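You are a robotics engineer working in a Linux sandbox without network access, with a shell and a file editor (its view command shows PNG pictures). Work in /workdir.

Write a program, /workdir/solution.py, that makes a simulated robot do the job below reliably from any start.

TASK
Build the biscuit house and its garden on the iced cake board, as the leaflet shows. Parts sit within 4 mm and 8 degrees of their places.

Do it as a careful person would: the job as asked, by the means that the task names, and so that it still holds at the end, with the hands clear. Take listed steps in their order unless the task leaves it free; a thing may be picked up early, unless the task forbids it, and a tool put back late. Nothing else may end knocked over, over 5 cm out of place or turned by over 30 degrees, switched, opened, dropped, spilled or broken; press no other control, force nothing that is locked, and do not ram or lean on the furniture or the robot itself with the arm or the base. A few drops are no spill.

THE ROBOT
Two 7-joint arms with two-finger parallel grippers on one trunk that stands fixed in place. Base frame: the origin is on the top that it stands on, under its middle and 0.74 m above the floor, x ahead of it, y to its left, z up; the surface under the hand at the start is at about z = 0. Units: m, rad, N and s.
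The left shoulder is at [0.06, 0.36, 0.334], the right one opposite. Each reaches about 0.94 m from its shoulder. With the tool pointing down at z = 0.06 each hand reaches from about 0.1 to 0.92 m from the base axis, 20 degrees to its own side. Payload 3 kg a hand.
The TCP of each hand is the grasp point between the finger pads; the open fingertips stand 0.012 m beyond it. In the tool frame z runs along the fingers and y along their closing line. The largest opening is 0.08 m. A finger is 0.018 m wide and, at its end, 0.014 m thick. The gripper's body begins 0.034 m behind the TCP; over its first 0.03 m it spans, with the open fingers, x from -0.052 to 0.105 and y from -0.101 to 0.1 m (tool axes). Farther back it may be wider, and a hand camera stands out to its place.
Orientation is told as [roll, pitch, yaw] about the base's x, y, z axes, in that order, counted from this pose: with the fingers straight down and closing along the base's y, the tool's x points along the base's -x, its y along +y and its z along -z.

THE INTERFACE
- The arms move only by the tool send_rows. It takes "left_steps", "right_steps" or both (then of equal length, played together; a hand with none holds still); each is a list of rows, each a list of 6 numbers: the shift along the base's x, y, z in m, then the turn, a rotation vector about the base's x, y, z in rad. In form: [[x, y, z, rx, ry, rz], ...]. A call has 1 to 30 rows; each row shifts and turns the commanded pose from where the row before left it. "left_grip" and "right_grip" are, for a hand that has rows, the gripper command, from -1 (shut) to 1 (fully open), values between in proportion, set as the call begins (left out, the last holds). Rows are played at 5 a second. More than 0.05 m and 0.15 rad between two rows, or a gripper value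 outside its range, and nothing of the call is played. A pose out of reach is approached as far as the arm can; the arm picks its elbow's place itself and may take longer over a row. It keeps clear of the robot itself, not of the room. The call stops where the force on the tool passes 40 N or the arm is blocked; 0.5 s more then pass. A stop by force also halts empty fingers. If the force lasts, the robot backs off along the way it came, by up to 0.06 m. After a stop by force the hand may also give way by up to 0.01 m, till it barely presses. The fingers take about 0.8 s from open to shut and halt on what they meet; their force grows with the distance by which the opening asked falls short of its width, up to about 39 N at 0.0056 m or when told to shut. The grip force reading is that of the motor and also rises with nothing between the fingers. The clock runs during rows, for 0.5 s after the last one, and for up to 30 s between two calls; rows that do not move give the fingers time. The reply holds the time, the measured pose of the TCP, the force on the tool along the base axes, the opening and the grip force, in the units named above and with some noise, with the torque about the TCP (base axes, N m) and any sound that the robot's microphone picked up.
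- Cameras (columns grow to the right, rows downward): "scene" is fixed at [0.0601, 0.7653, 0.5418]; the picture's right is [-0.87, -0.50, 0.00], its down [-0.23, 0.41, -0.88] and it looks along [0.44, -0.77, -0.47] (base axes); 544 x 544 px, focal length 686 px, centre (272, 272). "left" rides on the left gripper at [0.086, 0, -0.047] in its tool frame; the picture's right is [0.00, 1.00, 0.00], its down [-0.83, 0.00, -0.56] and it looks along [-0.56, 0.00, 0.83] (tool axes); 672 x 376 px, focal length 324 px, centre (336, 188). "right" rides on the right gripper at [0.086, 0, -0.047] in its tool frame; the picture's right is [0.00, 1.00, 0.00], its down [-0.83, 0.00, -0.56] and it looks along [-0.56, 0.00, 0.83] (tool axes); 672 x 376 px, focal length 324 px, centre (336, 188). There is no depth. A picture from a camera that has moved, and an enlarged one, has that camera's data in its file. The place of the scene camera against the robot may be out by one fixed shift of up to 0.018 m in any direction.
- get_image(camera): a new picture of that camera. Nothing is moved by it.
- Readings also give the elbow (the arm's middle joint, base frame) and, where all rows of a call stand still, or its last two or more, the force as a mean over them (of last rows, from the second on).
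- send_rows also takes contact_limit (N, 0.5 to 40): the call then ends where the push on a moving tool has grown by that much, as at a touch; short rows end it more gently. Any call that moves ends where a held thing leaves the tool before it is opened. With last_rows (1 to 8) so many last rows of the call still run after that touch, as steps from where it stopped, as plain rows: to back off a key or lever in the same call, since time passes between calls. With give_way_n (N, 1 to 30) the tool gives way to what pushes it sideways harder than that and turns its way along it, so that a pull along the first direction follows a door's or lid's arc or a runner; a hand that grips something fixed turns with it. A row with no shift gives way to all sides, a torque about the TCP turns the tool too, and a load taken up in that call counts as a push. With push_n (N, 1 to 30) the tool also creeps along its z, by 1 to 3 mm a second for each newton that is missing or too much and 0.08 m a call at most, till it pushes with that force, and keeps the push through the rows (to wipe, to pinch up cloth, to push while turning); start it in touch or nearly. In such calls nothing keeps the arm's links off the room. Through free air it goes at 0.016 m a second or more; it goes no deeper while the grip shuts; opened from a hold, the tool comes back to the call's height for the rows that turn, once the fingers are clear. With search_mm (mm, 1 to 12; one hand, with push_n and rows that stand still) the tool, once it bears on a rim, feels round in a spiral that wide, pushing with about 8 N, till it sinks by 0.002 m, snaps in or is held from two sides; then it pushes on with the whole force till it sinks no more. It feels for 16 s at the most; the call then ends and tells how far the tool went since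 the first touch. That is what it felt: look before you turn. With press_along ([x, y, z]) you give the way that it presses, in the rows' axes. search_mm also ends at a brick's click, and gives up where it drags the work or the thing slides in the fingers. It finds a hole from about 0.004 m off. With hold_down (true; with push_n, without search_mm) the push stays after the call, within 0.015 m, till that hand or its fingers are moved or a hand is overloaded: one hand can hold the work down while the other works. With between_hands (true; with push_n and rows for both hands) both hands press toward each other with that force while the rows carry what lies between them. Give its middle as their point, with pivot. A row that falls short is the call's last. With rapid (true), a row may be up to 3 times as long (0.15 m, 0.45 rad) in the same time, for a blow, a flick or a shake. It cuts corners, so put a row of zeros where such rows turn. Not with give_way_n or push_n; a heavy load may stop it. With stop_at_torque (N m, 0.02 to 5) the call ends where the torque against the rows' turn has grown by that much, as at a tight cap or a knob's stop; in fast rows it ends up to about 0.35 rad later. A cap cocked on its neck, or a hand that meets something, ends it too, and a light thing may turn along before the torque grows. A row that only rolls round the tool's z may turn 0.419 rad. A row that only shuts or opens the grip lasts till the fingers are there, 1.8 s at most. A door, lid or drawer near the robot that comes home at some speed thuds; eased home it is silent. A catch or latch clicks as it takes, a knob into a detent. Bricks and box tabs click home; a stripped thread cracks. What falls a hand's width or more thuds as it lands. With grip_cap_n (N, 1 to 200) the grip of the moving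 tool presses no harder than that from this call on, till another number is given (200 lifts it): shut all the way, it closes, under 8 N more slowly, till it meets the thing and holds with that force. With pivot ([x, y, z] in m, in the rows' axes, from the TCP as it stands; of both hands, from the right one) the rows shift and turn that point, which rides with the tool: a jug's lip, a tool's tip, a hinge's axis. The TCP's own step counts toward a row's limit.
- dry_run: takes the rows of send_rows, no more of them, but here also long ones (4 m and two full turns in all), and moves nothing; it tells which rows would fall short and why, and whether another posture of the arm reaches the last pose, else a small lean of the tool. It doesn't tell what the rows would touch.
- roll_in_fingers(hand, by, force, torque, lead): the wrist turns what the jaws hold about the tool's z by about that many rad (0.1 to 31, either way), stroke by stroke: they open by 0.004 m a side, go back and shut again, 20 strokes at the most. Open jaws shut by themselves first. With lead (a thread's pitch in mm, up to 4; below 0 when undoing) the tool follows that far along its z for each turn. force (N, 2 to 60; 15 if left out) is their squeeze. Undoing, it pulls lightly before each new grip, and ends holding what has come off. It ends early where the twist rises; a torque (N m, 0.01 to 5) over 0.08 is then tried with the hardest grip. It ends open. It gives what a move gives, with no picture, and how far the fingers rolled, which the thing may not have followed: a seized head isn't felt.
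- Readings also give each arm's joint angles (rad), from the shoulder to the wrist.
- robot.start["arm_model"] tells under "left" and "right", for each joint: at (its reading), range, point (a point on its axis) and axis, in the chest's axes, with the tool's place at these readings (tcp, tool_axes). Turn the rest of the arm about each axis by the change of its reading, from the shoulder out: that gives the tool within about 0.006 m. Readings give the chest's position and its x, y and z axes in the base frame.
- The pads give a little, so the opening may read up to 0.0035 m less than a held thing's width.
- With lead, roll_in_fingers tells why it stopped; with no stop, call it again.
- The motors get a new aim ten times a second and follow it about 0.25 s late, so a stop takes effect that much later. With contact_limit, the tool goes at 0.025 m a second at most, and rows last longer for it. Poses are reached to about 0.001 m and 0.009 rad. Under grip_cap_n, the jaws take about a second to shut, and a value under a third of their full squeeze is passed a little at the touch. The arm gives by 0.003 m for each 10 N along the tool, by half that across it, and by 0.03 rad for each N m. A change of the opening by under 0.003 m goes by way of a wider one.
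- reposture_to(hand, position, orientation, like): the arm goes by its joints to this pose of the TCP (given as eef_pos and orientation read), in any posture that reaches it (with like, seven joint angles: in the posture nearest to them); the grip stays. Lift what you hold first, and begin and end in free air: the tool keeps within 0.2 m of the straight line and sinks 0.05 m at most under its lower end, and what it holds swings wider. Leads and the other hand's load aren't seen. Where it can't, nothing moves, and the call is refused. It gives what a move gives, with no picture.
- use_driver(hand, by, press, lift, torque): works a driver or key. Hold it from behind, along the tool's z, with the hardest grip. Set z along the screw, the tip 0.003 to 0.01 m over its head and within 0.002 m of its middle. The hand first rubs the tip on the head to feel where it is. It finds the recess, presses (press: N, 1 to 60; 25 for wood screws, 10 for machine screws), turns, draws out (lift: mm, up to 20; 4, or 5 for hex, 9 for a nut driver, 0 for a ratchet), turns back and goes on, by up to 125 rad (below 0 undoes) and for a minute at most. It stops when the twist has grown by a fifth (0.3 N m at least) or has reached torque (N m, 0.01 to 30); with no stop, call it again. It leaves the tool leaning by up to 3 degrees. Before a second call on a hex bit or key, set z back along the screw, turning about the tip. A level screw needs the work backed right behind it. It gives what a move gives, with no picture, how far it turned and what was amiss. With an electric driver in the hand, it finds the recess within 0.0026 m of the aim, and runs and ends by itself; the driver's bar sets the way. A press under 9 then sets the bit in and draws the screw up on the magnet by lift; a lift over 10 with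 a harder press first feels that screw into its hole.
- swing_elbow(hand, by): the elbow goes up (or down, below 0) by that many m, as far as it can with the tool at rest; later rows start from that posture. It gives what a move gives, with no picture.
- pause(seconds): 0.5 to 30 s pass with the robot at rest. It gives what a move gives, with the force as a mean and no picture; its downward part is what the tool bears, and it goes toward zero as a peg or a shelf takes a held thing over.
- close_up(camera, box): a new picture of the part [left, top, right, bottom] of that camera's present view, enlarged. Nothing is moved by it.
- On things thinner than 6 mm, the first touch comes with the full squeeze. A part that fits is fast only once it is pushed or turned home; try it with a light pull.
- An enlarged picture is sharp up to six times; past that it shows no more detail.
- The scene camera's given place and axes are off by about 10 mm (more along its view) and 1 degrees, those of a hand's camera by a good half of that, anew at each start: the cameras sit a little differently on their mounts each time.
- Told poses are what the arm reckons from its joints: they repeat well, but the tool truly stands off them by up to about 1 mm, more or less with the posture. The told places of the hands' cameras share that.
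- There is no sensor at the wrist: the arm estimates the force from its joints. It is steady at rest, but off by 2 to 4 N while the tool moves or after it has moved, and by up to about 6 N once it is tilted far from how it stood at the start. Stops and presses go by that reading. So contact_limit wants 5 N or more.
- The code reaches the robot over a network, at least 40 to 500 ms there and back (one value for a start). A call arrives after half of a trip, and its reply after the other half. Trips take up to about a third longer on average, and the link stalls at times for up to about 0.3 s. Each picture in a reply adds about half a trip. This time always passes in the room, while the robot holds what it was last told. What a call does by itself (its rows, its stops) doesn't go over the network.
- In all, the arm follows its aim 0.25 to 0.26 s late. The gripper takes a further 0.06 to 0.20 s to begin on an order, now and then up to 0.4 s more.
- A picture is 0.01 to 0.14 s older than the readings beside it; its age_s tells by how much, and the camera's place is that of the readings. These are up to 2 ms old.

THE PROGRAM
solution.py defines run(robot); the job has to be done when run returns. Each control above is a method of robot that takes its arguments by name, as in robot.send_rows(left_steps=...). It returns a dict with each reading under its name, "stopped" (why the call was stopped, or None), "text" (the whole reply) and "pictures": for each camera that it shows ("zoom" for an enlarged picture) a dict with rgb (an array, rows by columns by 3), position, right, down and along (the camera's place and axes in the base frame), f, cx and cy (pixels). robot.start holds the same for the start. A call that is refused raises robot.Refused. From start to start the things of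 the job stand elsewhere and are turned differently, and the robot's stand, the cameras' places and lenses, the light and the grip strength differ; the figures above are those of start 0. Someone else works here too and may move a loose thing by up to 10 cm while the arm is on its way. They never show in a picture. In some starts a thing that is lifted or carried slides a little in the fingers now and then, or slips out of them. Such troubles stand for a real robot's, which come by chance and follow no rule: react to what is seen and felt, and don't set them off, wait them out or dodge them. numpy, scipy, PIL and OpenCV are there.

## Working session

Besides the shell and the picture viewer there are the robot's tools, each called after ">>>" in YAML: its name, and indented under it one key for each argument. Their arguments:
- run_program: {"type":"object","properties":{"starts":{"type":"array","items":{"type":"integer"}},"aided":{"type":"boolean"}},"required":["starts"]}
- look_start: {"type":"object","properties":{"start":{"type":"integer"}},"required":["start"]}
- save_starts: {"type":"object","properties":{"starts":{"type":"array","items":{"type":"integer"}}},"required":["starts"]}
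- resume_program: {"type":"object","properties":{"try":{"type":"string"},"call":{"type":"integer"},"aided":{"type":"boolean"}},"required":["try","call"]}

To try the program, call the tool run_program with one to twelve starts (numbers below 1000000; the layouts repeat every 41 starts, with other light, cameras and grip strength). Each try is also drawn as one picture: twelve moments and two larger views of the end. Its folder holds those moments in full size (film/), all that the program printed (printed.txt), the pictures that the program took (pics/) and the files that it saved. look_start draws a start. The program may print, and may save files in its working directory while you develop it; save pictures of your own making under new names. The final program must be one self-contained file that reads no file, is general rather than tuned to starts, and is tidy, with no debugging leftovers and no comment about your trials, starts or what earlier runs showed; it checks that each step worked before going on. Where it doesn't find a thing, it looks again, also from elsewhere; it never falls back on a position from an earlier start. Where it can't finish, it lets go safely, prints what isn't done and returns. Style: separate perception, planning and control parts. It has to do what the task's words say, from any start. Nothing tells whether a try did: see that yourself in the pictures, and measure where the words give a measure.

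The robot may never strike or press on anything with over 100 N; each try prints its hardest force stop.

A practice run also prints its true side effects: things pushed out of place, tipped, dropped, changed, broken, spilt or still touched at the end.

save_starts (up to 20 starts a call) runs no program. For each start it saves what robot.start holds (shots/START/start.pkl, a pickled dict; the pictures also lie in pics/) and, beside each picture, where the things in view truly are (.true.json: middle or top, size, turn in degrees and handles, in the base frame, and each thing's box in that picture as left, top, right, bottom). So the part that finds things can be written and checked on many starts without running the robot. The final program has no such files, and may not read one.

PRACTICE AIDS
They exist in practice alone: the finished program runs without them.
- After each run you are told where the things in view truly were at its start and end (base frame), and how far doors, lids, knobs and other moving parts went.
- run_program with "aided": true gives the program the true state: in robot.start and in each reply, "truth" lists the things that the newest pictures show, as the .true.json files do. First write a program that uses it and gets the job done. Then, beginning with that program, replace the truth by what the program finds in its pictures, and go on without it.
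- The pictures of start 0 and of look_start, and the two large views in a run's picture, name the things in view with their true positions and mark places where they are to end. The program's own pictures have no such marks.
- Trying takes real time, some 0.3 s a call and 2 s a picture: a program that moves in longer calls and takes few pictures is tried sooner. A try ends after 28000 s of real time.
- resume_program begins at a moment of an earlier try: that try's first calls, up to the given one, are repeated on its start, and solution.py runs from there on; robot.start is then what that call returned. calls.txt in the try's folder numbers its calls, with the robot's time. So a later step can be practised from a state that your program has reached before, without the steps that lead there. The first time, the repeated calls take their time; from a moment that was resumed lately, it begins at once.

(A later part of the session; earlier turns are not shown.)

```bash
cd /workdir && cat src/60_task.py
```

```text
# ======================================================================================
# Control: the job
# ======================================================================================

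TRIES = 12  # for each place
NUDGES = [(0, 0), (0, 1.2), (0, -1.2), (1.5, 0), (-1.5, 0)]  # mm along and across a part that does not go in at once
# How far a part may be from its place: as a rule, as the task allows, and to count as being there at all.
WELL, ALLOWED, ROUGHLY = (2.8 * MM, 5 * DEGREE), (4 * MM, 8 * DEGREE), (20 * MM, 35 * DEGREE)

# Views as (bearing, dip) in degrees: of the board for the left camera (the right one mirrors them),
# and of points round the board (mm) that together take in the whole work area.
BOARD_VIEWS = [(0, 85), (-45, 70), (-90, 40), (-150, 55), (0, 40), (60, 55)]
SURVEY = [((0, 290), [(-90, 70), (0, 55), (-45, 55), (60, 70)]),
          ((-190, 40), [(-150, 70), (-90, 70)]),
          ((-190, -170), [(-120, 55), (90, 70), (180, 70)]),
          ((40, -320), [(-90, 70), (0, 55), (-45, 55), (60, 70)])]
INSPECTION = [((10, 40), [(-90, 45), (0, 40)]), ((0, -50), [(0, 70), (80, 45)])]


def heading(bearing, dip):
    """The wish to look in a certain direction."""
    direction = turn(Z * bearing * DEGREE) @ turn(Y * dip * DEGREE) @ X
    return lambda along: 4 * angle(along, direction) ** 2


def new_side(part, views):
    """The wish to see a part across the lines of sight of some views, and a plate's face if they do not show it."""
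    lines = np.reshape([unit(part.middle - view.eye) for view in views], (-1, 3))
    face = part.pose[:3, 1] * part.kind.is_plate

    def wish(along):
        edge_on = 1 - np.abs(lines @ face).max(initial=abs(along @ face))
        return 2 * ((lines @ along) ** 2).max(initial=0) + 5 * edge_on ** 2 + (along[2] + 0.5) ** 2

    return wish


class Builder:
    """Does the job step by step, and checks each step by sight and by touch."""

    def __init__(self, robot):
        self.body = Body(robot)
        self.world = None
        self.transfer = None  # the one under way
        self.busy = {}  # for a hand that is at work, the postures that its arm is about to pass through
        self.last_seen = None  # where a part went missing
        self.tries = Counter()  # for each place
        self.overview = None  # a view of the whole board as it is taken to lie

    # ---- Getting about ----------------------------------------------------------------

    def space(self, hand, *without, other_parked=True):
        body, other = self.body, OTHER[hand]
        postures = [PARKED if other_parked and other not in self.busy else body.posture(other), *self.busy.get(other, [])]
        other_arm = body.arms[other].balls(np.array(postures), body.on_tool(other))
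        return Space(self.world, body.arms[hand], other_arm, (body.load(hand), *without))

    def follow_route(self, hand, posture):
        """Bring an arm to a posture by a free route; tells whether there was one."""
        body = self.body
        if np.abs(body.posture(hand) - posture).max() < 0.02:
            return True
        space, on_tool = self.space(hand, other_parked=False), body.on_tool(hand)
        routes = (space.route(body.posture(hand), posture, on_tool) for _ in range(3))
        return any(route and all(body.swing(hand, body.posture(hand), stop) for stop in route) for route in routes)

    def travel(self, hand, posture):
        """Bring an arm to a posture; if the other one is in the way and free to go, park that first."""
        other = OTHER[hand]
        if not (self.follow_route(hand, posture)
                or other not in self.busy and self.follow_route(other, PARKED) and self.follow_route(hand, posture)):
            raise Setback(f"there is no free route for the {hand} arm")

    def is_parked(self, hand):
        return np.abs(self.body.posture(hand) - PARKED).max() < 0.15

    def park(self, hand):
        if hand not in self.busy and not self.is_parked(hand):
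            self.travel(hand, PARKED)

    def look(self, points, wish, distance=0.3, hands=HANDS, focus=None):
        """A view of points from a free hand, from the direction that best meets a wish."""
        def option(hand):
            yield 0.3 * self.is_parked(hand)
            return (yield from self.space(hand).viewpoint(self.body.posture(hand), points, wish, distance))

        choice = choose(option(hand) for hand in hands if hand not in self.busy)
        if choice is None:
            raise Setback("there is no place to look from")
        hand, posture = choice
        self.park(OTHER[hand])
        self.travel(hand, posture)
        return self.body.view(hand, focus)

    def come_to(self, hand, stance):
        self.busy = {side: [] for side in (hand, *self.body.held)}
        self.park(OTHER[hand])
        self.travel(hand, stance.postures[0])
        if not self.body.can_glide(hand, [stance.tool, shifted(stance.tool, stance.way_out)]):
            raise Setback(f"the {hand} arm cannot reach in from here")
        self.busy[hand] = list(stance.postures)

    # ---- Finding things ---------------------------------------------------------------

    def find_board(self):
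        """Look down from high over the table till the board is seen, then learn it and the cameras exactly."""
        body = self.body
        for x, y in ((0.38, 0.03), (0.36, -0.1), (0.4, 0.2), (0.5, 0.05)):
            body.glide("left", pose((x, y, 0.36), turn(0.5 * Y) @ TOOL_DOWN))
            fit = see_board(body.view("left"), np.arange(0, 360, 4) * DEGREE)
            yaw = np.arctan2(fit.pose[1, 0], fit.pose[0, 0])
            fit = see_board(body.view("left", apply(fit.pose, MARKS.vertices)), [yaw])
            if fit.good and fit.count > 100:
                break
        else:
            raise Setback("the cake board is not to be seen")
        self.world = World(levelled(fit.pose))
        marks, sightings = apply(self.world.board, MARKS.vertices), {}
        for hand, side in zip(HANDS, (1, -1)):
            for bearing, dip in BOARD_VIEWS:
                view = self.look(marks, heading(side * bearing, dip), 0.26, [hand], marks)
                fit = see_board(view, [yaw])
                if fit.good:
                    sightings[view] = fit.pose
            if sum(view.lens is body.lenses[hand] for view in sightings) < 2:
                raise Setback(f"the {hand} camera does not make out the board")
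        self.world = World(calibrate(sightings))
        return list(sightings)

    def survey(self, spots):
        return [self.look(apply(self.world.board, np.array([(x, y, 0)]) * MM), heading(*way))
                for (x, y), ways in spots for way in ways]

    def explore(self):
        views = self.find_board() + self.survey(SURVEY)
        self.world = World(recalibrate(views, self.world.board))
        check_slots(views, self.world)
        take_stock(views, self.world)
        self.overview = self.look(self.world.sheet, heading(0, 85), 0.36, ["left"])

    def follow_board(self):
        """See whether the board has slid on its tray, and if so, where things are now."""
        self.park("right")
        self.travel("left", self.overview.posture)
        view = self.body.view("left")
        if (motion := board_motion(self.overview, view, self.world)) is not None:
            self.overview = view
            self.world.slide_board(motion, self.transfer and self.transfer.part)
            self.review(self.survey(INSPECTION))

    def review(self, views):
        """Measure again, or count as missing, each part that the views do not show as it was."""
        for part in [part for part in self.world.parts if seems_moved(part, views, self.world)]:
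            if not self.measure(part, []):
                self.world.parts.remove(part)
                self.last_seen = part.middle

    def seek(self):
        """Look for the missing parts: round where one was last seen, then everywhere."""
        world, views = self.world, []
        if self.last_seen is not None:
            below, first = apply(inverse(world.board), self.last_seen)[:2] / MM, RANDOM.uniform(0, 90)
            views = self.survey([(below, [(first + bearing, 65) for bearing in range(0, 360, 90)])])
            take_stock(views, world)
        if world.missing():
            aslant = RANDOM.uniform(-40, 40)
            views += self.survey([(at, [(bearing + aslant, dip) for bearing, dip in ways]) for at, ways in SURVEY + INSPECTION])
            take_stock(views, world)
        self.review(views)

    def measure(self, part, views):
        """Bring a part's pose up to date, adding views from other sides till it is certain; tells whether it is there."""
        hand = next((hand for hand in HANDS if self.body.load(hand) is part), None)
        for count in range(2, 5):
            try:
                while len(views) < count:
                    views = views + [self.look(part.points, new_side(part, views), 0.23, focus=part.points)]
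            except Setback:
                if not views or hand and hand not in self.body.held:
                    raise
            if hand:
                leeway = leeway_in_hand(part, self.body.tool(hand))
                fit = track(part.kind, part.pose, leeway, views, self.world.cloud(part))
            else:
                fit = refit(part, views, self.world)
            if fit.certain or len(views) < count:
                break
        if fit.good:
            part.pose = part.kind.like(fit.pose, part.pose)
        return fit.good

    def confirm(self, part, views):
        if not self.measure(part, views):
            raise Setback(f"the {part.kind.name} is not where it was", part)

    # ---- Taking and setting down ------------------------------------------------------

    def take(self, transfer):
        body, hand, part, stance = self.body, transfer.hand, transfer.part, transfer.taking
        planned, lifted = part.pose, shifted(stance.tool, stance.way_out)
        body.set_fingers(hand, stance.opening)
        self.come_to(hand, stance)
        view = body.view(hand, part.points)
        fit = fit_outline(part.kind, part.pose, slack((2, 2, 0.7), 0.5), [view], self.world.cloud(part))
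        if not (fit.good and part.is_at(fit.pose, WELL)):
            self.confirm(part, [view])
            if not part.is_at(planned, WELL):
                raise Setback("it is not quite where it was")
        if not self.grasp(transfer):
            self.confirm(part, [body.view(hand, part.points)])
            raise Setback("the fingers did not get round it")
        body.glide(hand, lifted, GENTLE)
        if not body.is_at(hand, lifted, 10 * MM):
            body.feel(hand, stance.tool, 3)
            self.withdraw(hand, stance.opening, stance.way_in)
            raise Setback("it could not be lifted")

    def grasp(self, transfer):
        """Reach in and shut the fingers; tells whether they hold the part, and comes back out if not."""
        body, hand, stance = self.body, transfer.hand, transfer.taking
        self.world.tried.append(stance.tool)
        arrived = body.feel(hand, stance.tool, 1) or body.is_at(hand, stance.tool, 3.5 * MM)
        if arrived:
            body.set_fingers(hand, 0, transfer.part.kind.squeeze)
        if arrived and abs(body.opening(hand) - transfer.grip.width) < 3 * MM + 0.05 * transfer.grip.width:
            body.held[hand] = transfer.part, replace(transfer.grip, tool=inverse(stance.goal) @ body.tool(hand))
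        else:
            self.withdraw(hand, stance.opening, shifted(stance.tool, stance.way_in)[:3, 3] - body.tool(hand)[:3, 3])
        return hand in body.held

    def shove(self, transfer):
        """Push along a plate that no grip fits; it then has to be found anew."""
        body, hand, stance = self.body, transfer.hand, transfer.taking
        body.set_fingers(hand, 0)
        self.come_to(hand, stance)
        self.world.tried.append(stance.tool)
        if body.feel(hand, stance.tool, 2):
            body.feel(hand, shifted(stance.tool, stance.way_out), 2)
            transfer.part.pose = shifted(transfer.part.pose, (body.tool(hand) - stance.tool)[:3, 3])
        self.withdraw(hand, 0, stance.way_in)
        raise Setback("it had to be pushed clear first", transfer.part)

    def withdraw(self, hand, opening, way):
        self.body.held.pop(hand, None)
        self.body.set_fingers(hand, opening)
        self.body.glide(hand, shifted(self.body.tool(hand), way), GENTLE)

    def choose_setting(self, transfer):
        """The stance in which to set the held part in its place, or else to put it aside, or None."""
        space, (part, grip) = self.space(transfer.hand), self.body.held[transfer.hand]
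        space.leniency = 1.5 * MM  # no grip turns out quite as planned
        stance = transfer.place and choose([space.setting(part.kind, grip, transfer.place.pose)])
        for suits in (transfer.suits, anyhow):
            stance = stance or choose([space.aside(part.kind, grip, suits)])
        return stance

    def aim(self, hand, stance):
        """Carry a part to a stance and see how it sits in the fingers; gives the tool pose that makes up for that."""
        body, (part, grip) = self.body, self.body.held[hand]
        target = stance.tool @ inverse(grip.tool)
        self.come_to(hand, stance)
        self.measure(part, [body.view(hand, part.points)])
        grip.tool = inverse(part.pose) @ body.tool(hand)
        tool = part.kind.like(target, part.pose) @ grip.tool
        change = difference(stance.tool, tool)
        if length(change[:3]) > 4 * MM or length(change[3:]) > 6 * DEGREE:
            raise Setback("it has slid in the fingers")
        return tool

    def hand_over(self, transfer):
        """Pass the held part to the other hand; gives the stance in which that sets it down, or None."""
        body, giver, taker, part = self.body, transfer.hand, OTHER[transfer.hand], transfer.part
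        self.busy = {}
        meeting = handover(self.space(giver), self.space(taker, part), *body.held[giver], transfer.place)
        if not meeting:
            return None
        giving, takeover = meeting
        body.glide(giver, self.aim(giver, giving), GENTLE)
        body.set_fingers(taker, takeover.taking.opening)
        self.come_to(taker, takeover.taking)
        if not self.grasp(takeover):
            raise Setback("the other hand did not get hold of it")
        self.transfer = takeover
        self.withdraw(giver, giving.opening, giving.way_out)
        del self.busy[giver]
        return self.choose_setting(takeover)

    def set_down(self, hand, stance):
        body, (part, grip) = self.body, self.body.held[hand]
        tool = self.aim(hand, stance)
        if not self.seat(hand, tool, part.kind.like(stance.goal, part.pose) @ grip.tool):
            body.glide(hand, shifted(tool, stance.way_in), GENTLE)
            for other in list(self.world.parts):
                if other is not part and lies_over(part, other):
                    self.confirm(other, [])
            raise Setback("it met something on the way down")
        self.withdraw(hand, stance.opening, stance.way_out)
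        part.pose = stance.goal
        self.confirm(part, [body.view(side, part.points) for side in HANDS])

    def seat(self, hand, tool, deepest):
        """Lower a held part till the hand is at tool, or touches down near deepest; if it is hindered, try beside it."""
        body, part = self.body, self.body.load(hand)
        height = (part.kind.sinks + 6) * MM
        for nudge in np.array(NUDGES) * MM @ part.pose[:3, :2].T * (1, 1, 0):
            body.glide(hand, shifted(tool, nudge + height * Z), GENTLE)
            arrived = body.feel(hand, shifted(tool, nudge), 3 if part.kind in RAILS or part.kind.is_round else 1)
            if arrived or (body.tool(hand) - deepest)[2, 3] < 3.5 * MM:
                return True
            height = (body.tool(hand) - tool)[2, 3] + 5 * MM
        return False

    def let_go(self, hand):
        """Lower what a hand holds onto a free spot, till it touches, and leave it there."""
        body, (part, grip) = self.body, self.body.held[hand]
        stance = choose([self.space(hand).laying(part.kind, grip, anyhow)])
        if stance:
            self.come_to(hand, stance)
        height = (part.skin[:, 2] - self.world.floor(part.skin)).min()
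        body.glide(hand, shifted(body.tool(hand), -height * Z), CREEP, TOUCH)
        self.withdraw(hand, min(grip.width + GAPE, WIDEST), 0.08 * Z)

    # ---- The leaflet's steps ----------------------------------------------------------

    def sitting(self, place, within):
        """The part that sits at a place, or None."""
        return next((part for part in self.world.parts if part.kind is place.kind and part.is_at(place.pose, within)
                     and part not in map(self.body.load, HANDS)), None)

    def spare(self):
        """The parts that sit at no place."""
        used = [self.sitting(place, ROUGHLY) for place in self.world.places]
        return [part for part in self.world.parts if part not in used]

    def built_on(self, place):
        """The last of the parts that were set on top of a place, or None."""
        later = [other for step in self.world.steps[::-1] for other in step
                 if place not in step and self.world.places.index(other) > self.world.places.index(place)]
        for other in later:
            if (part := self.sitting(other, ROUGHLY)) and lies_over(other, place):
                return self.built_on(other) or part
        return None

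    def is_filled(self, place):
        lenient = self.tries[place] > 3 or self.built_on(place)
        return self.sitting(place, ALLOWED if lenient else WELL)

    def open_places(self):
        """The places still to fill in the first step that is not done."""
        steps = ([place for place in step if not self.is_filled(place)] for step in self.world.steps)
        return next(filter(None, steps), [])

    def plan(self, place):
        """The next transfer that serves to fill a place."""
        def spaces(*without):
            return [self.space(hand, *without) for hand in HANDS]

        there, spare = self.sitting(place, ROUGHLY), self.spare()
        parts = [there] if there else [part for part in spare if part.kind is place.kind]
        obstacle = self.built_on(place) or next((part for part in spare if lies_over(part, place)), None)
        parts = [obstacle] if obstacle else parts
        for part in parts:
            if part in spare and not part.stands:
                self.confirm(part, [])
        if obstacle and obstacle.kind is not place.kind:
            return plan_removal(spaces(obstacle), obstacle, place)
        transfer = plan_transfer({part: spaces(part) for part in parts}, place)
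        if transfer or not parts:
            return transfer
        part = parts[0]
        crowd = sorted((other for other in spare if other is not part), key=partial(crowding, part, place), reverse=True)
        for count, other in enumerate(crowd[:4], 1):
            if plan_transfer({part: spaces(part, *crowd[:count])}, place):
                transfer = plan_removal(spaces(other), other, part)
                break
        return (transfer or not part.stands and plan_removal(spaces(part), part)
                or choose(space.shove(one) for one in parts for space in spaces(one)
                          if one.kind.is_plate and angle(one.pose[:3, 2], Z) > 15 * DEGREE))

    def advance(self, places):
        """Make one try at filling one of the places."""
        self.busy = {hand: [] for hand in self.body.held}
        if self.busy and self.transfer.place not in places:
            self.transfer.place = None
        place = self.busy and self.transfer.place or min(places, key=self.tries.__getitem__)
        self.tries[place] += 1
        if not self.busy:
            self.follow_board()
            if self.world.missing():
                self.seek()
            self.transfer = self.plan(place)
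            if not self.transfer:
                raise Setback(f"no {place.kind.name} can be brought to its place")
            if not self.transfer.grip:
                self.shove(self.transfer)
            self.take(self.transfer)
        stance = self.choose_setting(self.transfer) or self.hand_over(self.transfer)
        if not stance:
            self.let_go(self.transfer.hand)
            raise Setback("it could not be set on its foot as it was held", self.transfer.part)
        self.set_down(self.transfer.hand, stance)

    def build(self):
        self.explore()
        for _ in range(3):
            while (places := self.open_places()) and max(self.tries[place] for place in places) < TRIES:
                try:
                    self.advance(places)
                except Setback as setback:
                    print(f"At the {places[0].kind.name}: {setback}.")
                    if setback.lost:
                        self.world.parts.remove(setback.lost)
                        self.last_seen = setback.lost.middle
            if places:
                raise Setback("too many tries have failed")
            self.busy = {}
            self.review(self.survey(INSPECTION))
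            if not self.open_places():
                return

    def stand_back(self):
        for hand in list(self.body.held):
            self.let_go(hand)
        self.busy = {}
        for hand in HANDS if self.world else ():
            self.park(hand)

    def not_done(self):
        if self.world is None:
            return [kind.name for kind, _ in PLACES]
        return [place.kind.name for place in self.world.places if not self.sitting(place, ALLOWED)]


def run(robot):
    builder = Builder(robot)
    for stage in (builder.build, builder.stand_back):
        try:
            stage()
        except (Setback, robot.Refused) as trouble:
            print(f"Stopped: {trouble}.")
    missing = builder.not_done()
    print(f"Not in its place: {', '.join(missing)}." if missing else "The house and its garden are built.")
```

```bash
cd /workdir && cat src/40_plan.py
```

```text
# ======================================================================================
# Planning
# ======================================================================================
# An option is a generator: it yields its costs, the quickly reckoned ones first, and returns its
# result, or None once it turns out not to work. Only the cheapest option is ever worked on.

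HEADWAY = 0.25  # taken off an option's cost for each hard test that it passes, which shortens the search
PATIENCE = 400  # s of reckoning for one choice
HAND_GAP, ARM_GAP = 0.6 * MM, 4 * MM  # the least room that a plan leaves round the hand and the arm at work
GAPE = 16 * MM  # by how much the fingers are wider than a part as they come
EASE = 7 * MM  # and as they leave
APART = 0.12  # how far the hands go straight to and from a part that passes between them
MEETING = np.array([0.36, 0, 0.33])  # where they meet
AS_IT_IS = (np.eye(4),)
SIDESTEPS = [0.07 * Z, 0.16 * Z] + [0.11 * way + rise * Z for way in (X, -X, Y, -Y) for rise in (0, 0.07)]
SHOVES = (0.04, 0.07, 0.1, 0.14, 0.19, 0.27)  # how far a part may be pushed along
SPANS = (0.75, 1, 1.3, 1.7, 2.2)  # how far a camera may be from a thing, as a share of the distance wished for


def cheapest(options):
    """The option that is the cheapest of several."""
    heap, spent = [(0, number, option) for number, option in enumerate(options)], 0
    while heap:
        cost, number, option = heapq.heappop(heap)
        if cost > spent:
            yield cost - spent
            spent = cost
        try:
            heapq.heappush(heap, (cost + next(option), number, option))
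        except StopIteration as end:
            if end.value is not None:
                yield cost - spent
                return end.value


def choose(options):
    """The result of the cheapest option that works, or None if none is found in good time."""
    best, deadline = cheapest(options), time.process_time() + PATIENCE
    while time.process_time() < deadline:
        try:
            next(best)
        except StopIteration as end:
            return end.value
    return None


def anyhow(goal):
    return True


@dataclass
class Grip:
    tool: np.ndarray  # in the part's frame
    width: float
    cost: float = 0
    sweep: float = 0  # how far one finger pushes the part along before the other meets it


@dataclass
class Stance:
    """A tool pose at a part, the straight ways to and from it, and the arm's postures before, at and after it."""
    tool: np.ndarray
    opening: float
    way_in: np.ndarray
    way_out: np.ndarray
    postures: np.ndarray
    goal: np.ndarray = None  # the part's pose once the fingers have shut on it, or let go of it


@dataclass
class Transfer:
    hand: str
    part: Part
    grip: Grip  # without one, the part is pushed along the stance's way out
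    taking: Stance
    place: Part = None  # without one, the part is to be put aside
    suits: callable = anyhow  # in a pose for which this holds


def pinching(pads, closing, along):
    """The tool's pose from the middle of its pads and the directions of its fingers."""
    return pose(pads, np.column_stack([np.cross(closing, along), closing, along])) @ pose(-PAD)


@lru_cache(maxsize=None)
def grips(kind):
    """Every way to hold a kind of part, leaving out those that differ only by its symmetry."""
    result = []
    for pinch in kind.pinches:
        closing, point = pinch.closing, np.array(pinch.point) * MM
        for lean, side, short in itertools.product(range(0, 360, 15), (1, -1) if point[0] else (1,), pinch.shallow):
            along = turn(closing * lean * DEGREE) @ -(X if closing[2] else Z)
            tool = pinching(point - short * MM * along, side * closing, along)
            if Boxes(PALM + fingers(pinch.width * MM)[4:], tool).distance(kind.skin).min() > 0:
                result.append(Grip(tool, pinch.width * MM, pinch.cost + 0.12 * short))
    return result


@lru_cache(maxsize=None)
def edge_pinches(kind):
    """The pinches across a plate's edges in which both pads meet it squarely, and about opposite each other."""
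    rim, result = along_lines(*kind.solid.vertices[kind.solid.edges[:, :2].T], MM)[0] / MM, []
    for axes in turn(np.outer(range(0, 180, 15), Y * DEGREE)):
        along, _, across = (rim @ axes).T
        for line in np.linspace(across.min() + 3, across.max() - 3, round(np.ptp(across) / 6)):
            narrow, pad, wide = (np.abs(across - line) < half for half in (5, 8, 11))
            slope = max((side * along[wide]).max() - (side * along[narrow]).max() for side in (1, -1))
            low, high = along[pad].min(), along[pad].max()
            first, second = (across[pad & (np.abs(along - end) < 0.6)] for end in (low, high))
            skew = np.abs(first[:, None] - second).min() / (high - low)
            if 20 < high - low < 72 and slope < 2.5 and skew < 0.2:
                cost = abs(line - across.mean()) / 80 + slope / 3 + 4 * skew
                result.append(Pinch(axes @ ((low + high) / 2, 0, line), cost, axes @ X, round(high - low)))
    return result


def edge_grips(part):
    """Ways to hold a fallen plate across its edges, with the fingertips more or less deep; deeper at a raised edge."""
    under = -Y * np.sign(part.pose[2, 1])
    ways = [(lean, depth) for lean in range(-75, 76, 15) for depth in ((6, 1.5, 0) if abs(lean) <= 30 else (9,))]
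    for pinch, (lean, depth), side in itertools.product(edge_pinches(part.kind), ways, (1, -1)):
        slant = np.clip(part.pose[2, :3] @ pinch.closing, -10 / pinch.width, 10 / pinch.width)
        for levelling in (0, slant) if abs(slant) > 0.04 and depth < 6 else (0,):
            closing = unit(pinch.closing + levelling * under)
            along = turn(closing * lean * DEGREE) @ unit(under - levelling * pinch.closing)
            if angle(part.pose[:3, :3] @ along, -Z) < 45 * DEGREE:
                tool = pinching(pinch.point * MM, side * closing, along)
                tips = (Boxes(fingers(0)[:4], tool).corners() @ under).max() - abs(levelling) * (pinch.width / 2 + 14.5) * MM
                cost = pinch.cost + (2 + abs(lean) / 6) / (2 + depth) + 2 * abs(levelling)
                yield Grip(shifted(tool, (depth * MM - tips) * under), pinch.width * MM, cost)


def all_grips(kind):
    return [replace(grip, tool=twin @ grip.tool) for grip in grips(kind) for twin in kind.twins]


def sharing(held, grip):
    """Option: for one hand to come and take a part with a grip, and for the one that held it to leave."""
    giver = Boxes(PALM + fingers(held.width) + fingers(held.width + EASE), held.tool)
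    taker, room = Boxes(PALM + fingers(grip.width + GAPE), grip.tool).skin(7 * MM), 1
    for back, way in itertools.product(np.linspace(0, APART, 9), (-grip.tool[:3, 2], held.tool[:3, 2])):
        room = min(room, giver.distance(taker + back * way).min())
        if room < 6 * MM:
            return None
    yield 4 * max(0, 1 - room / 0.025) ** 2 - HEADWAY
    return grip


def snatches(part):
    """Ways to hold a round part as if it were a ball, with the fingers closing on the level."""
    for yaw, pitch, short, sweep in itertools.product(range(0, 360, 15), range(-30, 46, 15), (3, 7), (0, -25, 25)):
        axes = pointing(yaw, pitch)
        tool = inverse(part.pose) @ pose(part.middle - axes @ (PAD + short * MM * Z), axes)
        yield Grip(tool, part.kind.pinches[0].width * MM, 1 + 0.06 * short + 0.03 * abs(sweep), sweep * MM)


def rightings(part, grip):
    """The angles by which the fingers, as they shut on its faces, may tip a leaning plate back about its foot."""
    lean = np.arctan2(-part.pose[2, 1], part.pose[2, 2])
    tips = grip.width < 10 * MM and abs(part.pose[2, 0]) < 0.15 and 4 * DEGREE < abs(lean) < 45 * DEGREE
    return {tips * np.clip(lean, -most, most) for most in (0, 8 * DEGREE, 18 * DEGREE)}


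class Space:
    """The free space of one arm, between the room, the parts and the balls of the other arm."""

    def __init__(self, world, arm, other_arm, without):
        """other_arm holds its balls as it stands, and then in the postures that it is about to take."""
        self.world, self.arm, self.in_sight = world, arm, other_arm[0]
        shoulder, rest = np.split(other_arm, [np.sum(arm.links == 0)], axis=1)
        self.other_arm = np.vstack([*shoulder, *(rest + (0, 0, 0, 0.02))])
        self.tree = cKDTree(world.cloud(*without))
        self.cloud = np.vstack([self.tree.data, apply(world.board, RIMS)])
        self.leniency = 0  # by how much the gaps may fall short

    def floor_room(self, tool, opening):
        """The least gaps between the hand and what lies under it, and the robot's stand."""
        skin, spare = hand_skin(opening)
        skin = apply(tool, skin)
        return self.world.supports.distance(skin).min(), (self.arm.stand_distance(skin) + spare).min()

    def hand_room(self, tool, opening):
        """The least gap round the hand, by its exact shape; below zero it may be less than told."""
        room = min(*self.floor_room(tool, opening), self.world.room(apply(tool, hand_skin(opening)[0])).min() - 4 * MM)
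        if room < 0:
            return room
        x, y, z = tool[:3, :3].T @ self.cloud.T - (tool[:3, 3] @ tool[:3, :3])[:, None]
        by_fingers = (np.abs(x) < 0.02) & (np.abs(y) < opening / 2 + 0.036) & (z < 0.02)
        by_palm = (np.abs(x - 0.03) < 0.095) & (np.abs(y) < 0.115) & (z < -0.022)
        return Boxes(PALM + fingers(opening), tool).distance(self.cloud[by_fingers | by_palm]).min(initial=min(room, 0.01))

    def ease(self, tool, opening):
        """More room for a hand that is nearly clear: a twist about the vertical and a change of grip, or None."""
        def changes(values):
            return about(apply(tool, PAD), values[0] * Z), about(PAD, values[1] * Y) @ pose(values[2] * X)

        def room(values):
            twist, change = changes(values)
            return min(self.hand_room(twist @ tool @ change, opening), 4 * MM)

        limits, values = np.array([7 * DEGREE, 8 * DEGREE, 3.5 * MM]), np.zeros(3)
        if not (-0.02 if self.floor_room(tool, opening)[1] < 0 else -3 * MM) < room(values) < 2.5 * MM:
            return None
        for share in (0.6, 0.4, 0.15):
            steps = np.array(list(itertools.product((0, -share, share), repeat=3))) * limits
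            values = max(np.clip(values + steps, -limits, limits), key=room)
        return changes(values)

    def gaps(self, postures, on_tool, at_work=False):
        """The moving balls' places in each posture and the gap round each. At work, hand_room tells the rest."""
        bulk = self.arm.balls(postures, on_tool)
        links = np.r_[self.arm.links, np.full(len(on_tool), 6)]
        centres, radii = bulk[:, links > 0, :3], bulk[:, links > 0, 3]

        def to_balls(others):
            return length(centres[:, :, None] - others[:, None, :, :3]) - others[:, None, :, 3]

        gaps = np.minimum(self.world.supports.distance(centres), self.arm.stand_distance(centres))
        low = centres[..., 2] - radii < self.tree.maxes[2] + 0.04
        gaps[low] = np.minimum(gaps[low], self.tree.query(centres[low], eps=0.03, distance_upper_bound=0.11)[0])
        if at_work:
            gaps[:, -len(on_tool):] = 1
        may_meet = links[links > 0, None] >= links[links < 2] + 4
        gaps = np.min([gaps, self.world.room(centres), to_balls(self.other_arm[None]).min(2),
                       to_balls(bulk[:, links < 2]).min(2, initial=1, where=may_meet)], 0) - radii
        for refused in self.arm.refused:
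            gaps = np.minimum(gaps, 0.1 * length(postures - refused)[:, None] - 0.015)
        return centres, gaps

    def stance(self, tool, widths, way_in, way_out):
        """Option: to come to a tool pose and to leave it, with the fingers open by widths on the two ways."""
        tilt = angle(tool[:3, 2], -Z)
        if tilt > 95 * DEGREE:
            return None
        yield tilt ** 2 + sum(np.abs(tool - other).max() < 0.2 and length((tool - other)[:, 3]) < 0.01
                              for other in self.world.tried)
        room, on_the_way = 1, [(shifted(tool, share * way), width) for share in (0.15, 0.4, 0.7, 1)
                               for width, way in zip(widths, (way_in, way_out))]
        for passed, width in [(tool, width) for width in np.linspace(max(widths), min(widths), 4)] + on_the_way:
            room = min(room, self.hand_room(passed, width))
            if room < HAND_GAP - self.leniency:
                return None
        yield 2 * max(0, 1 - room / (4.5 * MM)) ** 2 + 3 * (room < HAND_GAP) - HEADWAY
        postures = self.arm.postures(tool)[:8]
        for hope in (-0.06, -0.025, -0.008, np.inf):  # how near to a free posture it must come for the search to go on
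            if not len(postures):
                break
            (entries, enters), (exits, leaves) = (self.arm.approach(postures, shifted(tool, way)) for way in (way_in, way_out))
            passed = np.vstack([entries, postures, exits])
            room = self.gaps(passed, PALM_BALLS, at_work=True)[1].min(1).reshape(3, -1).min(0)
            room = np.where(enters & leaves, room, np.minimum(room, 0) - 0.02)
            costs = self.arm.strain(passed).reshape(3, -1).max(0) + np.maximum(0, 1 - room / 0.03) ** 2
            costs[room < ARM_GAP - self.leniency] = np.inf
            if costs.min() < np.inf:
                yield costs.min() - HEADWAY
                return Stance(tool, max(widths), way_in, way_out, passed[costs.argmin()::len(postures)])
            if room.max() < hope:
                break
            yield 0.5
            postures = self.arm.variants(postures[room.argmax()], tool)

    def taking(self, part, grip, twins=None):
        """Option: to take a part from where it is, with a grip or one that is the same by its symmetry."""
        def coming(tool, span, lift, gape, from_above):
            yield 0.6 * (gape < GAPE) + 1.5 * from_above
            if not from_above or angle(tool[:3, 2], -Z) > 25 * DEGREE:
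                widths = min(span + gape, WIDEST), grip.width
                return (yield from self.stance(tool, widths, lift if from_above else -0.065 * tool[:3, 2], lift))

        def option(twin, eased, righting):
            yield 0.5 * eased + 10 * abs(righting)
            swept = Part(part.kind, part.pose @ pose(grip.sweep * (twin @ grip.tool)[:3, 1], turn(righting * X)))
            if grip.sweep and self.world.floor(swept.points).max() > self.world.floor(part.middle):
                return None
            tool, span = swept.pose @ twin @ grip.tool, grip.width + 2 * length(swept.points - part.points).max()
            lift = swept.pose[:3, 2] * (max(part.kind.sinks, 25) + 35) * MM if swept.stands else 0.04 * Z
            if changes := self.ease(tool, span + GAPE) if eased else 2 * AS_IT_IS:
                twist, change = changes
                stance = yield from cheapest(coming(twist @ tool @ change, span, lift, gape, from_above)
                                             for gape in (GAPE, EASE) for from_above in (False, True))
< truncated lines 281-292 >
... MM * Z, -0.07 * tool[:3, 2])
            return stance and replace(stance, goal=goal @ twin)

        return cheapest(option(twin, short) for twin in twins or kind.twins for short in (0, 2, 4))

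    def transfer(self, part, grip, place):
        """Option: to take a part and set it down in its place with one grip."""
        tilt = max(min(angle((frame @ twin @ grip.tool)[:3, 2], -Z) for twin in part.kind.twins)
                   for frame in (part.pose, place.pose))
        if tilt > 95 * DEGREE:
            return None
        yield grip.cost + 0.5 * tilt ** 2
        if (yield from self.setting(part.kind, grip, place.pose)):
            taking = yield from self.taking(part, grip)
            return taking and Transfer(self.arm.hand, part, grip, taking, place)

    @cached_property
    def free_spots(self):
        """Level spots with nothing near, spread over the work area from its middle outward."""
        grid = apply(self.world.board, np.insert(np.mgrid[-0.24:0.14:0.01, -0.4:0.5:0.01].reshape(2, -1).T, 2, 0, 1))
        grid[:, 2] = self.world.floor(grid)
        level = np.all([self.world.floor(grid + 0.022 * way) == grid[:, 2] for way in (X + Y, X - Y, Y - X, -X - Y)], 0)
        grid = grid[level & (self.tree.query(grid)[0] > 0.04)]
        spots = []
        for point in sorted(grid, key=lambda point: length(point - self.world.board[:3, 3])):
            if all(length(point - other) > 0.09 for other in spots):
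                spots.append(point)
        return spots

    def laying(self, kind, grip, suits, most_tilt=np.pi):
        """Option: to put a held part on a free spot in a pose that suits, as nearly upright as can be."""
        def on_spot(point, yaw, pitch):
            axes = pointing(yaw, pitch) @ grip.tool[:3, :3].T
            goal = pose(point - axes @ kind.solid.middle * (1, 1, 0) - (kind.skin @ axes[2]).min() * Z, axes)
            points = apply(goal, kind.probes)
            room = min(self.tree.query(points)[0].min(), self.world.room(points).min(), self.arm.stand_distance(points).min())
            if room > 0.012 and (self.world.floor(points) == point[2]).all() and suits(goal):
                return (yield from self.setting(kind, grip, goal, AS_IT_IS))

        def leaning(pitch):
            yield 6 * tilts[pitch]
            spots = self.free_spots[:20 if kind.is_plate else 8]
            return (yield from cheapest(on_spot(point, yaw, pitch) for point in spots for yaw in range(0, 360, 45)))

        tilts = {pitch: angle(pointing(0, pitch) @ grip.tool[2, :3], Z) for pitch in range(-60, 61, 15)}
        return cheapest(leaning(pitch) for pitch in tilts if tilts[pitch] <= most_tilt)

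    def aside(self, kind, grip, suits):
        """Option: to put a held part aside in a pose that suits; a plate goes into an empty slot, or else on its foot."""
        def in_slot(slot):
            yield slot.kind is not kind
            points = apply(slot.pose, kind.probes[kind.probes[:, 2] > 20 * MM])
            if self.tree.query(points)[0].min() > 8 * MM:
                stance = yield from self.setting(kind, grip, slot.pose)
                return stance if stance and suits(slot.pose) else None

        def on_its_foot():
            yield 4
            return (yield from self.laying(kind, grip, suits, 5 * DEGREE))

        if kind.is_plate:
            return cheapest([*map(in_slot, self.world.slots), on_its_foot()])
        return self.laying(kind, grip, suits)

    def regrip(self, part, grip, suits, twins=None):
        """Option: to take a part and put it aside in a pose that suits."""
        yield grip.cost + 2 * angle(grip.tool[:3, 2], -Z)
        taking = yield from self.taking(part, grip, twins)
        if taking and (yield from self.aside(part.kind, grip, suits)):
            return Transfer(self.arm.hand, part, grip, taking, suits=suits)

    def slides(self, part, way):
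        """Whether a part can be pushed along, brushing at most what it rests against."""
        skin = part.skin[::3]
        core = skin + 0.15 * (part.middle - skin) + 3 * MM * Z
        passed = core + np.outer(np.arange(0, length(way) + 0.012, GRAIN), unit(way))[:, None]
        return ((self.world.floor(passed) <= np.maximum(self.world.floor(core), skin[:, 2] + 1.5 * MM)).all()
                and self.world.room(passed).min() > 0 and self.world.area.distance(part.middle + way) < 0
                and self.tree.query(passed, distance_upper_bound=1.5 * MM)[0].min() == np.inf)

    def shove(self, part):
        """Option: to push a fallen plate along with the shut fingers, to where many grips would fit."""
        floor = self.world.floor(part.points).min()
        samples = RANDOM.permutation([grip for grip in (*edge_grips(part), *all_grips(part.kind))
                                      if apply(part.pose @ grip.tool, hand_skin(grip.width)[0])[:, 2].min() > floor])[:80]

        def from_behind(way, axes, depth, beside):
            tool, skin = pose(part.middle + beside * MM * np.cross(Z, unit(way)), axes), part.skin
            tool = shifted(tool, (part.middle[2] - depth * MM - Boxes(fingers(0), tool).corners()[:, 2].min()) * Z)
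            while Boxes(PALM + fingers(0), tool).distance(skin).min() < 4 * MM:
                tool, way = shifted(tool, -GRAIN * unit(way)), way + GRAIN * unit(way)
            yield 1 / depth + abs(beside) / 10 + 30 * max(0, length(tool[:3, 3] - part.middle) - part.kind.radius)
            if all(self.hand_room(shifted(tool, share * way), 0) > HAND_GAP for share in np.linspace(0, 1, 20)):
                stance = yield from self.stance(tool, (0, 0), -0.065 * axes[:, 2], way)
                return stance and Transfer(self.arm.hand, part, None, stance)

        def option(bearing, distance):
            way = turn(Z * bearing * DEGREE) @ X * distance
            yield 5 * distance
            if self.slides(part, way):
                fitting = sum(self.hand_room(shifted(part.pose @ grip.tool, way), grip.width + EASE) > 0 for grip in samples)
                if fitting:
                    yield 6 * (1 - fitting / len(samples))
                    return (yield from cheapest(from_behind(way, pointing(bearing + yaw, pitch), depth, beside)
                                                for yaw in range(0, 360, 90) for pitch in (0, -25, 25, 50)
                                                for depth in (8, 1.5) for beside in (0, -10, 10)))

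        level = np.arctan2(part.pose[0, 1], -part.pose[1, 1]) / DEGREE  # the bearing of a level line on its face
        return cheapest(option(level + by, distance) for by in range(0, 360, 15) for distance in SHOVES)

    def viewpoint(self, posture, points, wish, distance):
        """Option: a posture from which the camera sees points; wish gives the cost of each direction of view."""
        blockers = np.vstack([self.in_sight, balls(self.tree.data, 0.7 * GRAIN)])
        blockers = blockers[cKDTree(points).query(blockers[:, :3], distance_upper_bound=0.02)[0] > 0.012]
        on_tool = np.vstack([PALM_BALLS, finger_balls(WIDEST), finger_balls(0.02)])

        def option(bearing, dip, span):
            axes = pointing(bearing, dip - angle(CAMERA[:3, 2], -X) / DEGREE)
            direction = axes @ CAMERA[:3, 2]
            yield wish(direction) + abs(np.log(span))
            eye = points.mean(0) - span * distance * direction
            tool = pose(eye - axes @ CAMERA[:3, 3], axes)
            yield 3 * hidden(eye, points, blockers).mean() + 12 * np.mean(self.world.room(np.linspace(eye, points[:8], 12)) < 0)
            found = self.arm.postures(tool)[:8]
            found = found[self.gaps(found, on_tool)[1].min(1) > 0.025] if len(found) else found
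            if len(found):
                costs = 0.5 * self.arm.strain(found) + 0.03 * np.abs(found - posture).max(1)
                yield costs.min() - HEADWAY
                return (self.arm.hand, found[costs.argmin()]) if self.route(posture, found[costs.argmin()], on_tool, 2) else None

        return cheapest(itertools.starmap(option, itertools.product(range(0, 360, 15), range(10, 86, 15), SPANS)))

    def route(self, start, end, on_tool, effort=4):
        """Postures that lead from start to end with the joints turning evenly between them, or None.

        With more effort it tries more detours and narrower gaps.
        """
        places, gaps = self.gaps(np.array([start, end]), on_tool)

        def free(postures, margin):
            centres, room = self.gaps(postures, on_tool)
            near_ends = gaps - 2 * MM + 0.3 * np.maximum(0, length(centres[:, None] - places) - 0.05)
            return (room > np.minimum(margin, near_ends.min(1))).all(1)

        def passable(first, second, margin):
            way = np.linspace(first, second, 2 + int(np.abs(second - first) @ (30, 30, 20, 25, 12, 14, 6)))
            return free(way[len(way) // 8::len(way) // 4 + 1], margin).all() and free(way, margin).all()

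        stops = [start, end, PARKED]
        for posture, by in itertools.product((start, end), SIDESTEPS):
            stops.append(self.arm.approach(posture[None], shifted(self.arm.tool(posture), by), margin=0.15)[0][0])
        stops = np.array(stops)
        for margin, extra in ((0.03, 0), (0.022, 30), (0.014, 40), (0.008, 40))[:effort]:
            first, second = RANDOM.choice(stops, (2, 8 * extra + 1))
            between = first + RANDOM.random((len(first), 1)) * (second - first + 0.5 * RANDOM.normal(size=first.shape))
            between = np.clip(between, self.arm.range[0] + 0.15, self.arm.range[1] - 0.15)
            stops = np.vstack([stops, between[free(between, margin)][:extra]])
            heap, unreached = [(0, 0, [0])], set(np.flatnonzero(free(stops, margin)))
            while heap:
                _, cost, path = heapq.heappop(heap)
                if path[-1] not in unreached or len(path) > 1 and not passable(*stops[path[-2:]], margin):
                    continue
                if path[-1] == 1:
                    return list(stops[path[1:]])
                unreached.remove(path[-1])
                for node in unreached:
                    further = cost + 0.3 + length(stops[node] - stops[path[-1]])
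                    heapq.heappush(heap, (further + 1.5 * length(end - stops[node]), further, path + [node]))
        return None


def handover(giver, taker, part, held, place):
    """How to pass a held part to the other hand so that it can be set down: a Stance and a Transfer, or None."""
    def meeting(grip, turns):
        yield 0.1 * length(turns)
        first, second = held.tool[:3, 2], grip.tool[:3, 2]
        inward = unit(taker.arm.points[0] - giver.arm.points[0])
        upright = Rotation.align_vectors([-Z, inward], unit(np.array([first + second, first - second])))[0]
        axes = turn(turns) @ upright.as_matrix()
        frame = pose(MEETING - axes @ part.kind.solid.middle, axes)
        widths = held.width, min(held.width + EASE, WIDEST)
        giving = yield from giver.stance(frame @ held.tool, widths, 0 * Z, -APART * axes @ first)
        if giving:
            beside = Space(taker.world, taker.arm, giver.arm.balls(giving.postures, PALM_BALLS[:0]), [part])
            taking = yield from beside.stance(frame @ grip.tool, (grip.width + GAPE, grip.width), -APART * axes @ second, 0 * Z)
            return taking and (giving, Transfer(taker.arm.hand, part, grip, replace(taking, goal=frame), place))

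    def option(grip, direct):
        yield grip.cost + 3 * (not direct)
        setting = taker.setting(part.kind, grip, place.pose) if direct else taker.aside(part.kind, grip, anyhow)
        if (yield from sharing(held, grip)) and (yield from setting):
            turns = np.array(list(itertools.product((0, -25, 25), (0, -25, 25), (0, -35, 35, -70, 70)))) * DEGREE
            return choose(meeting(grip, one) for one in turns)

    return choose(option(grip, direct) for grip in all_grips(part.kind) for direct in {False, bool(place)})


def plan_transfer(spaces, place):
    """Choose a part, a hand and a grip that fill a place, or else that put the part where it is better taken from.

    spaces holds, for each part that may be used, the free spaces of both arms without it.
    """
    def direct(parts):
        return choose(space.transfer(stand_in, grip, place) for part, stand_in in parts
                      for space in spaces[part] for grip in grips(place.kind))

    def is_better(part, verdicts, goal):
        tilt, key = angle(goal[:3, 2], Z), tuple(np.round(part.kind.middle(goal)[:2], 2))
        if not part.kind.is_plate and angle(part.pose[:3, 2], Z) > 50 * DEGREE:
            return tilt < angle(part.pose[:3, 2], Z) - 50 * DEGREE
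        if tilt < 20 * DEGREE and key not in verdicts:
            verdicts[key] = direct([(part, Part(part.kind, goal))])
        return tilt < 20 * DEGREE and verdicts[key]

    def with_both_hands(part, grip, giver, taker):
        yield grip.cost
        taking = yield from giver.taking(part, grip, AS_IT_IS)
        if taking:
            held = replace(grip, tool=inverse(taking.goal) @ taking.tool)
            yield 0 if handover(giver, taker, part, held, place) else 1.5
            return Transfer(giver.arm.hand, part, grip, taking)

    suits = {part: partial(is_better, part, {}) for part in spaces}
    transfer = (direct(zip(spaces, spaces))
                or choose(space.regrip(part, grip, suits[part])
                          for part in spaces for space in spaces[part] for grip in grips(place.kind))
                or choose(with_both_hands(part, grip, *pair) for part in spaces if part.kind.is_plate
                          for grip in (*edge_grips(part), *all_grips(part.kind))
                          for pair in itertools.permutations(spaces[part])))
    return transfer and replace(transfer, place=place)


def plan_removal(spaces, part, *others):
    """Choose a hand and a grip that take a part well away from where it is, and from others."""
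    def is_away(goal):
        return all(length(part.kind.middle(goal) - one.middle) > 0.05 + part.kind.radius + one.kind.radius
                   for one in (part, *others))

    ways = [(grip, None) for grip in grips(part.kind)]
    if part.kind.is_round:
        ways += [(grip, AS_IT_IS) for grip in snatches(part)]
    return choose(space.regrip(part, grip, is_away, twins) for space in spaces for grip, twins in ways)


def crowding(part, place, other):
    """How likely it is that one part hinders the hand in bringing another to its place."""
    return other.skin[:, 2].max() - min(length(other.middle - one.middle) for one in [part] + [place] * (not other.stands))


def lies_over(upper, lower):
    """Whether one part or place is in the way of another that goes straight up or down."""
    near = cKDTree(lower.skin[:, :2]).query(upper.skin[:, :2], distance_upper_bound=3 * MM)[0] < np.inf
    return (upper.skin[near, 2] > lower.skin[:, 2].min()).any()
```

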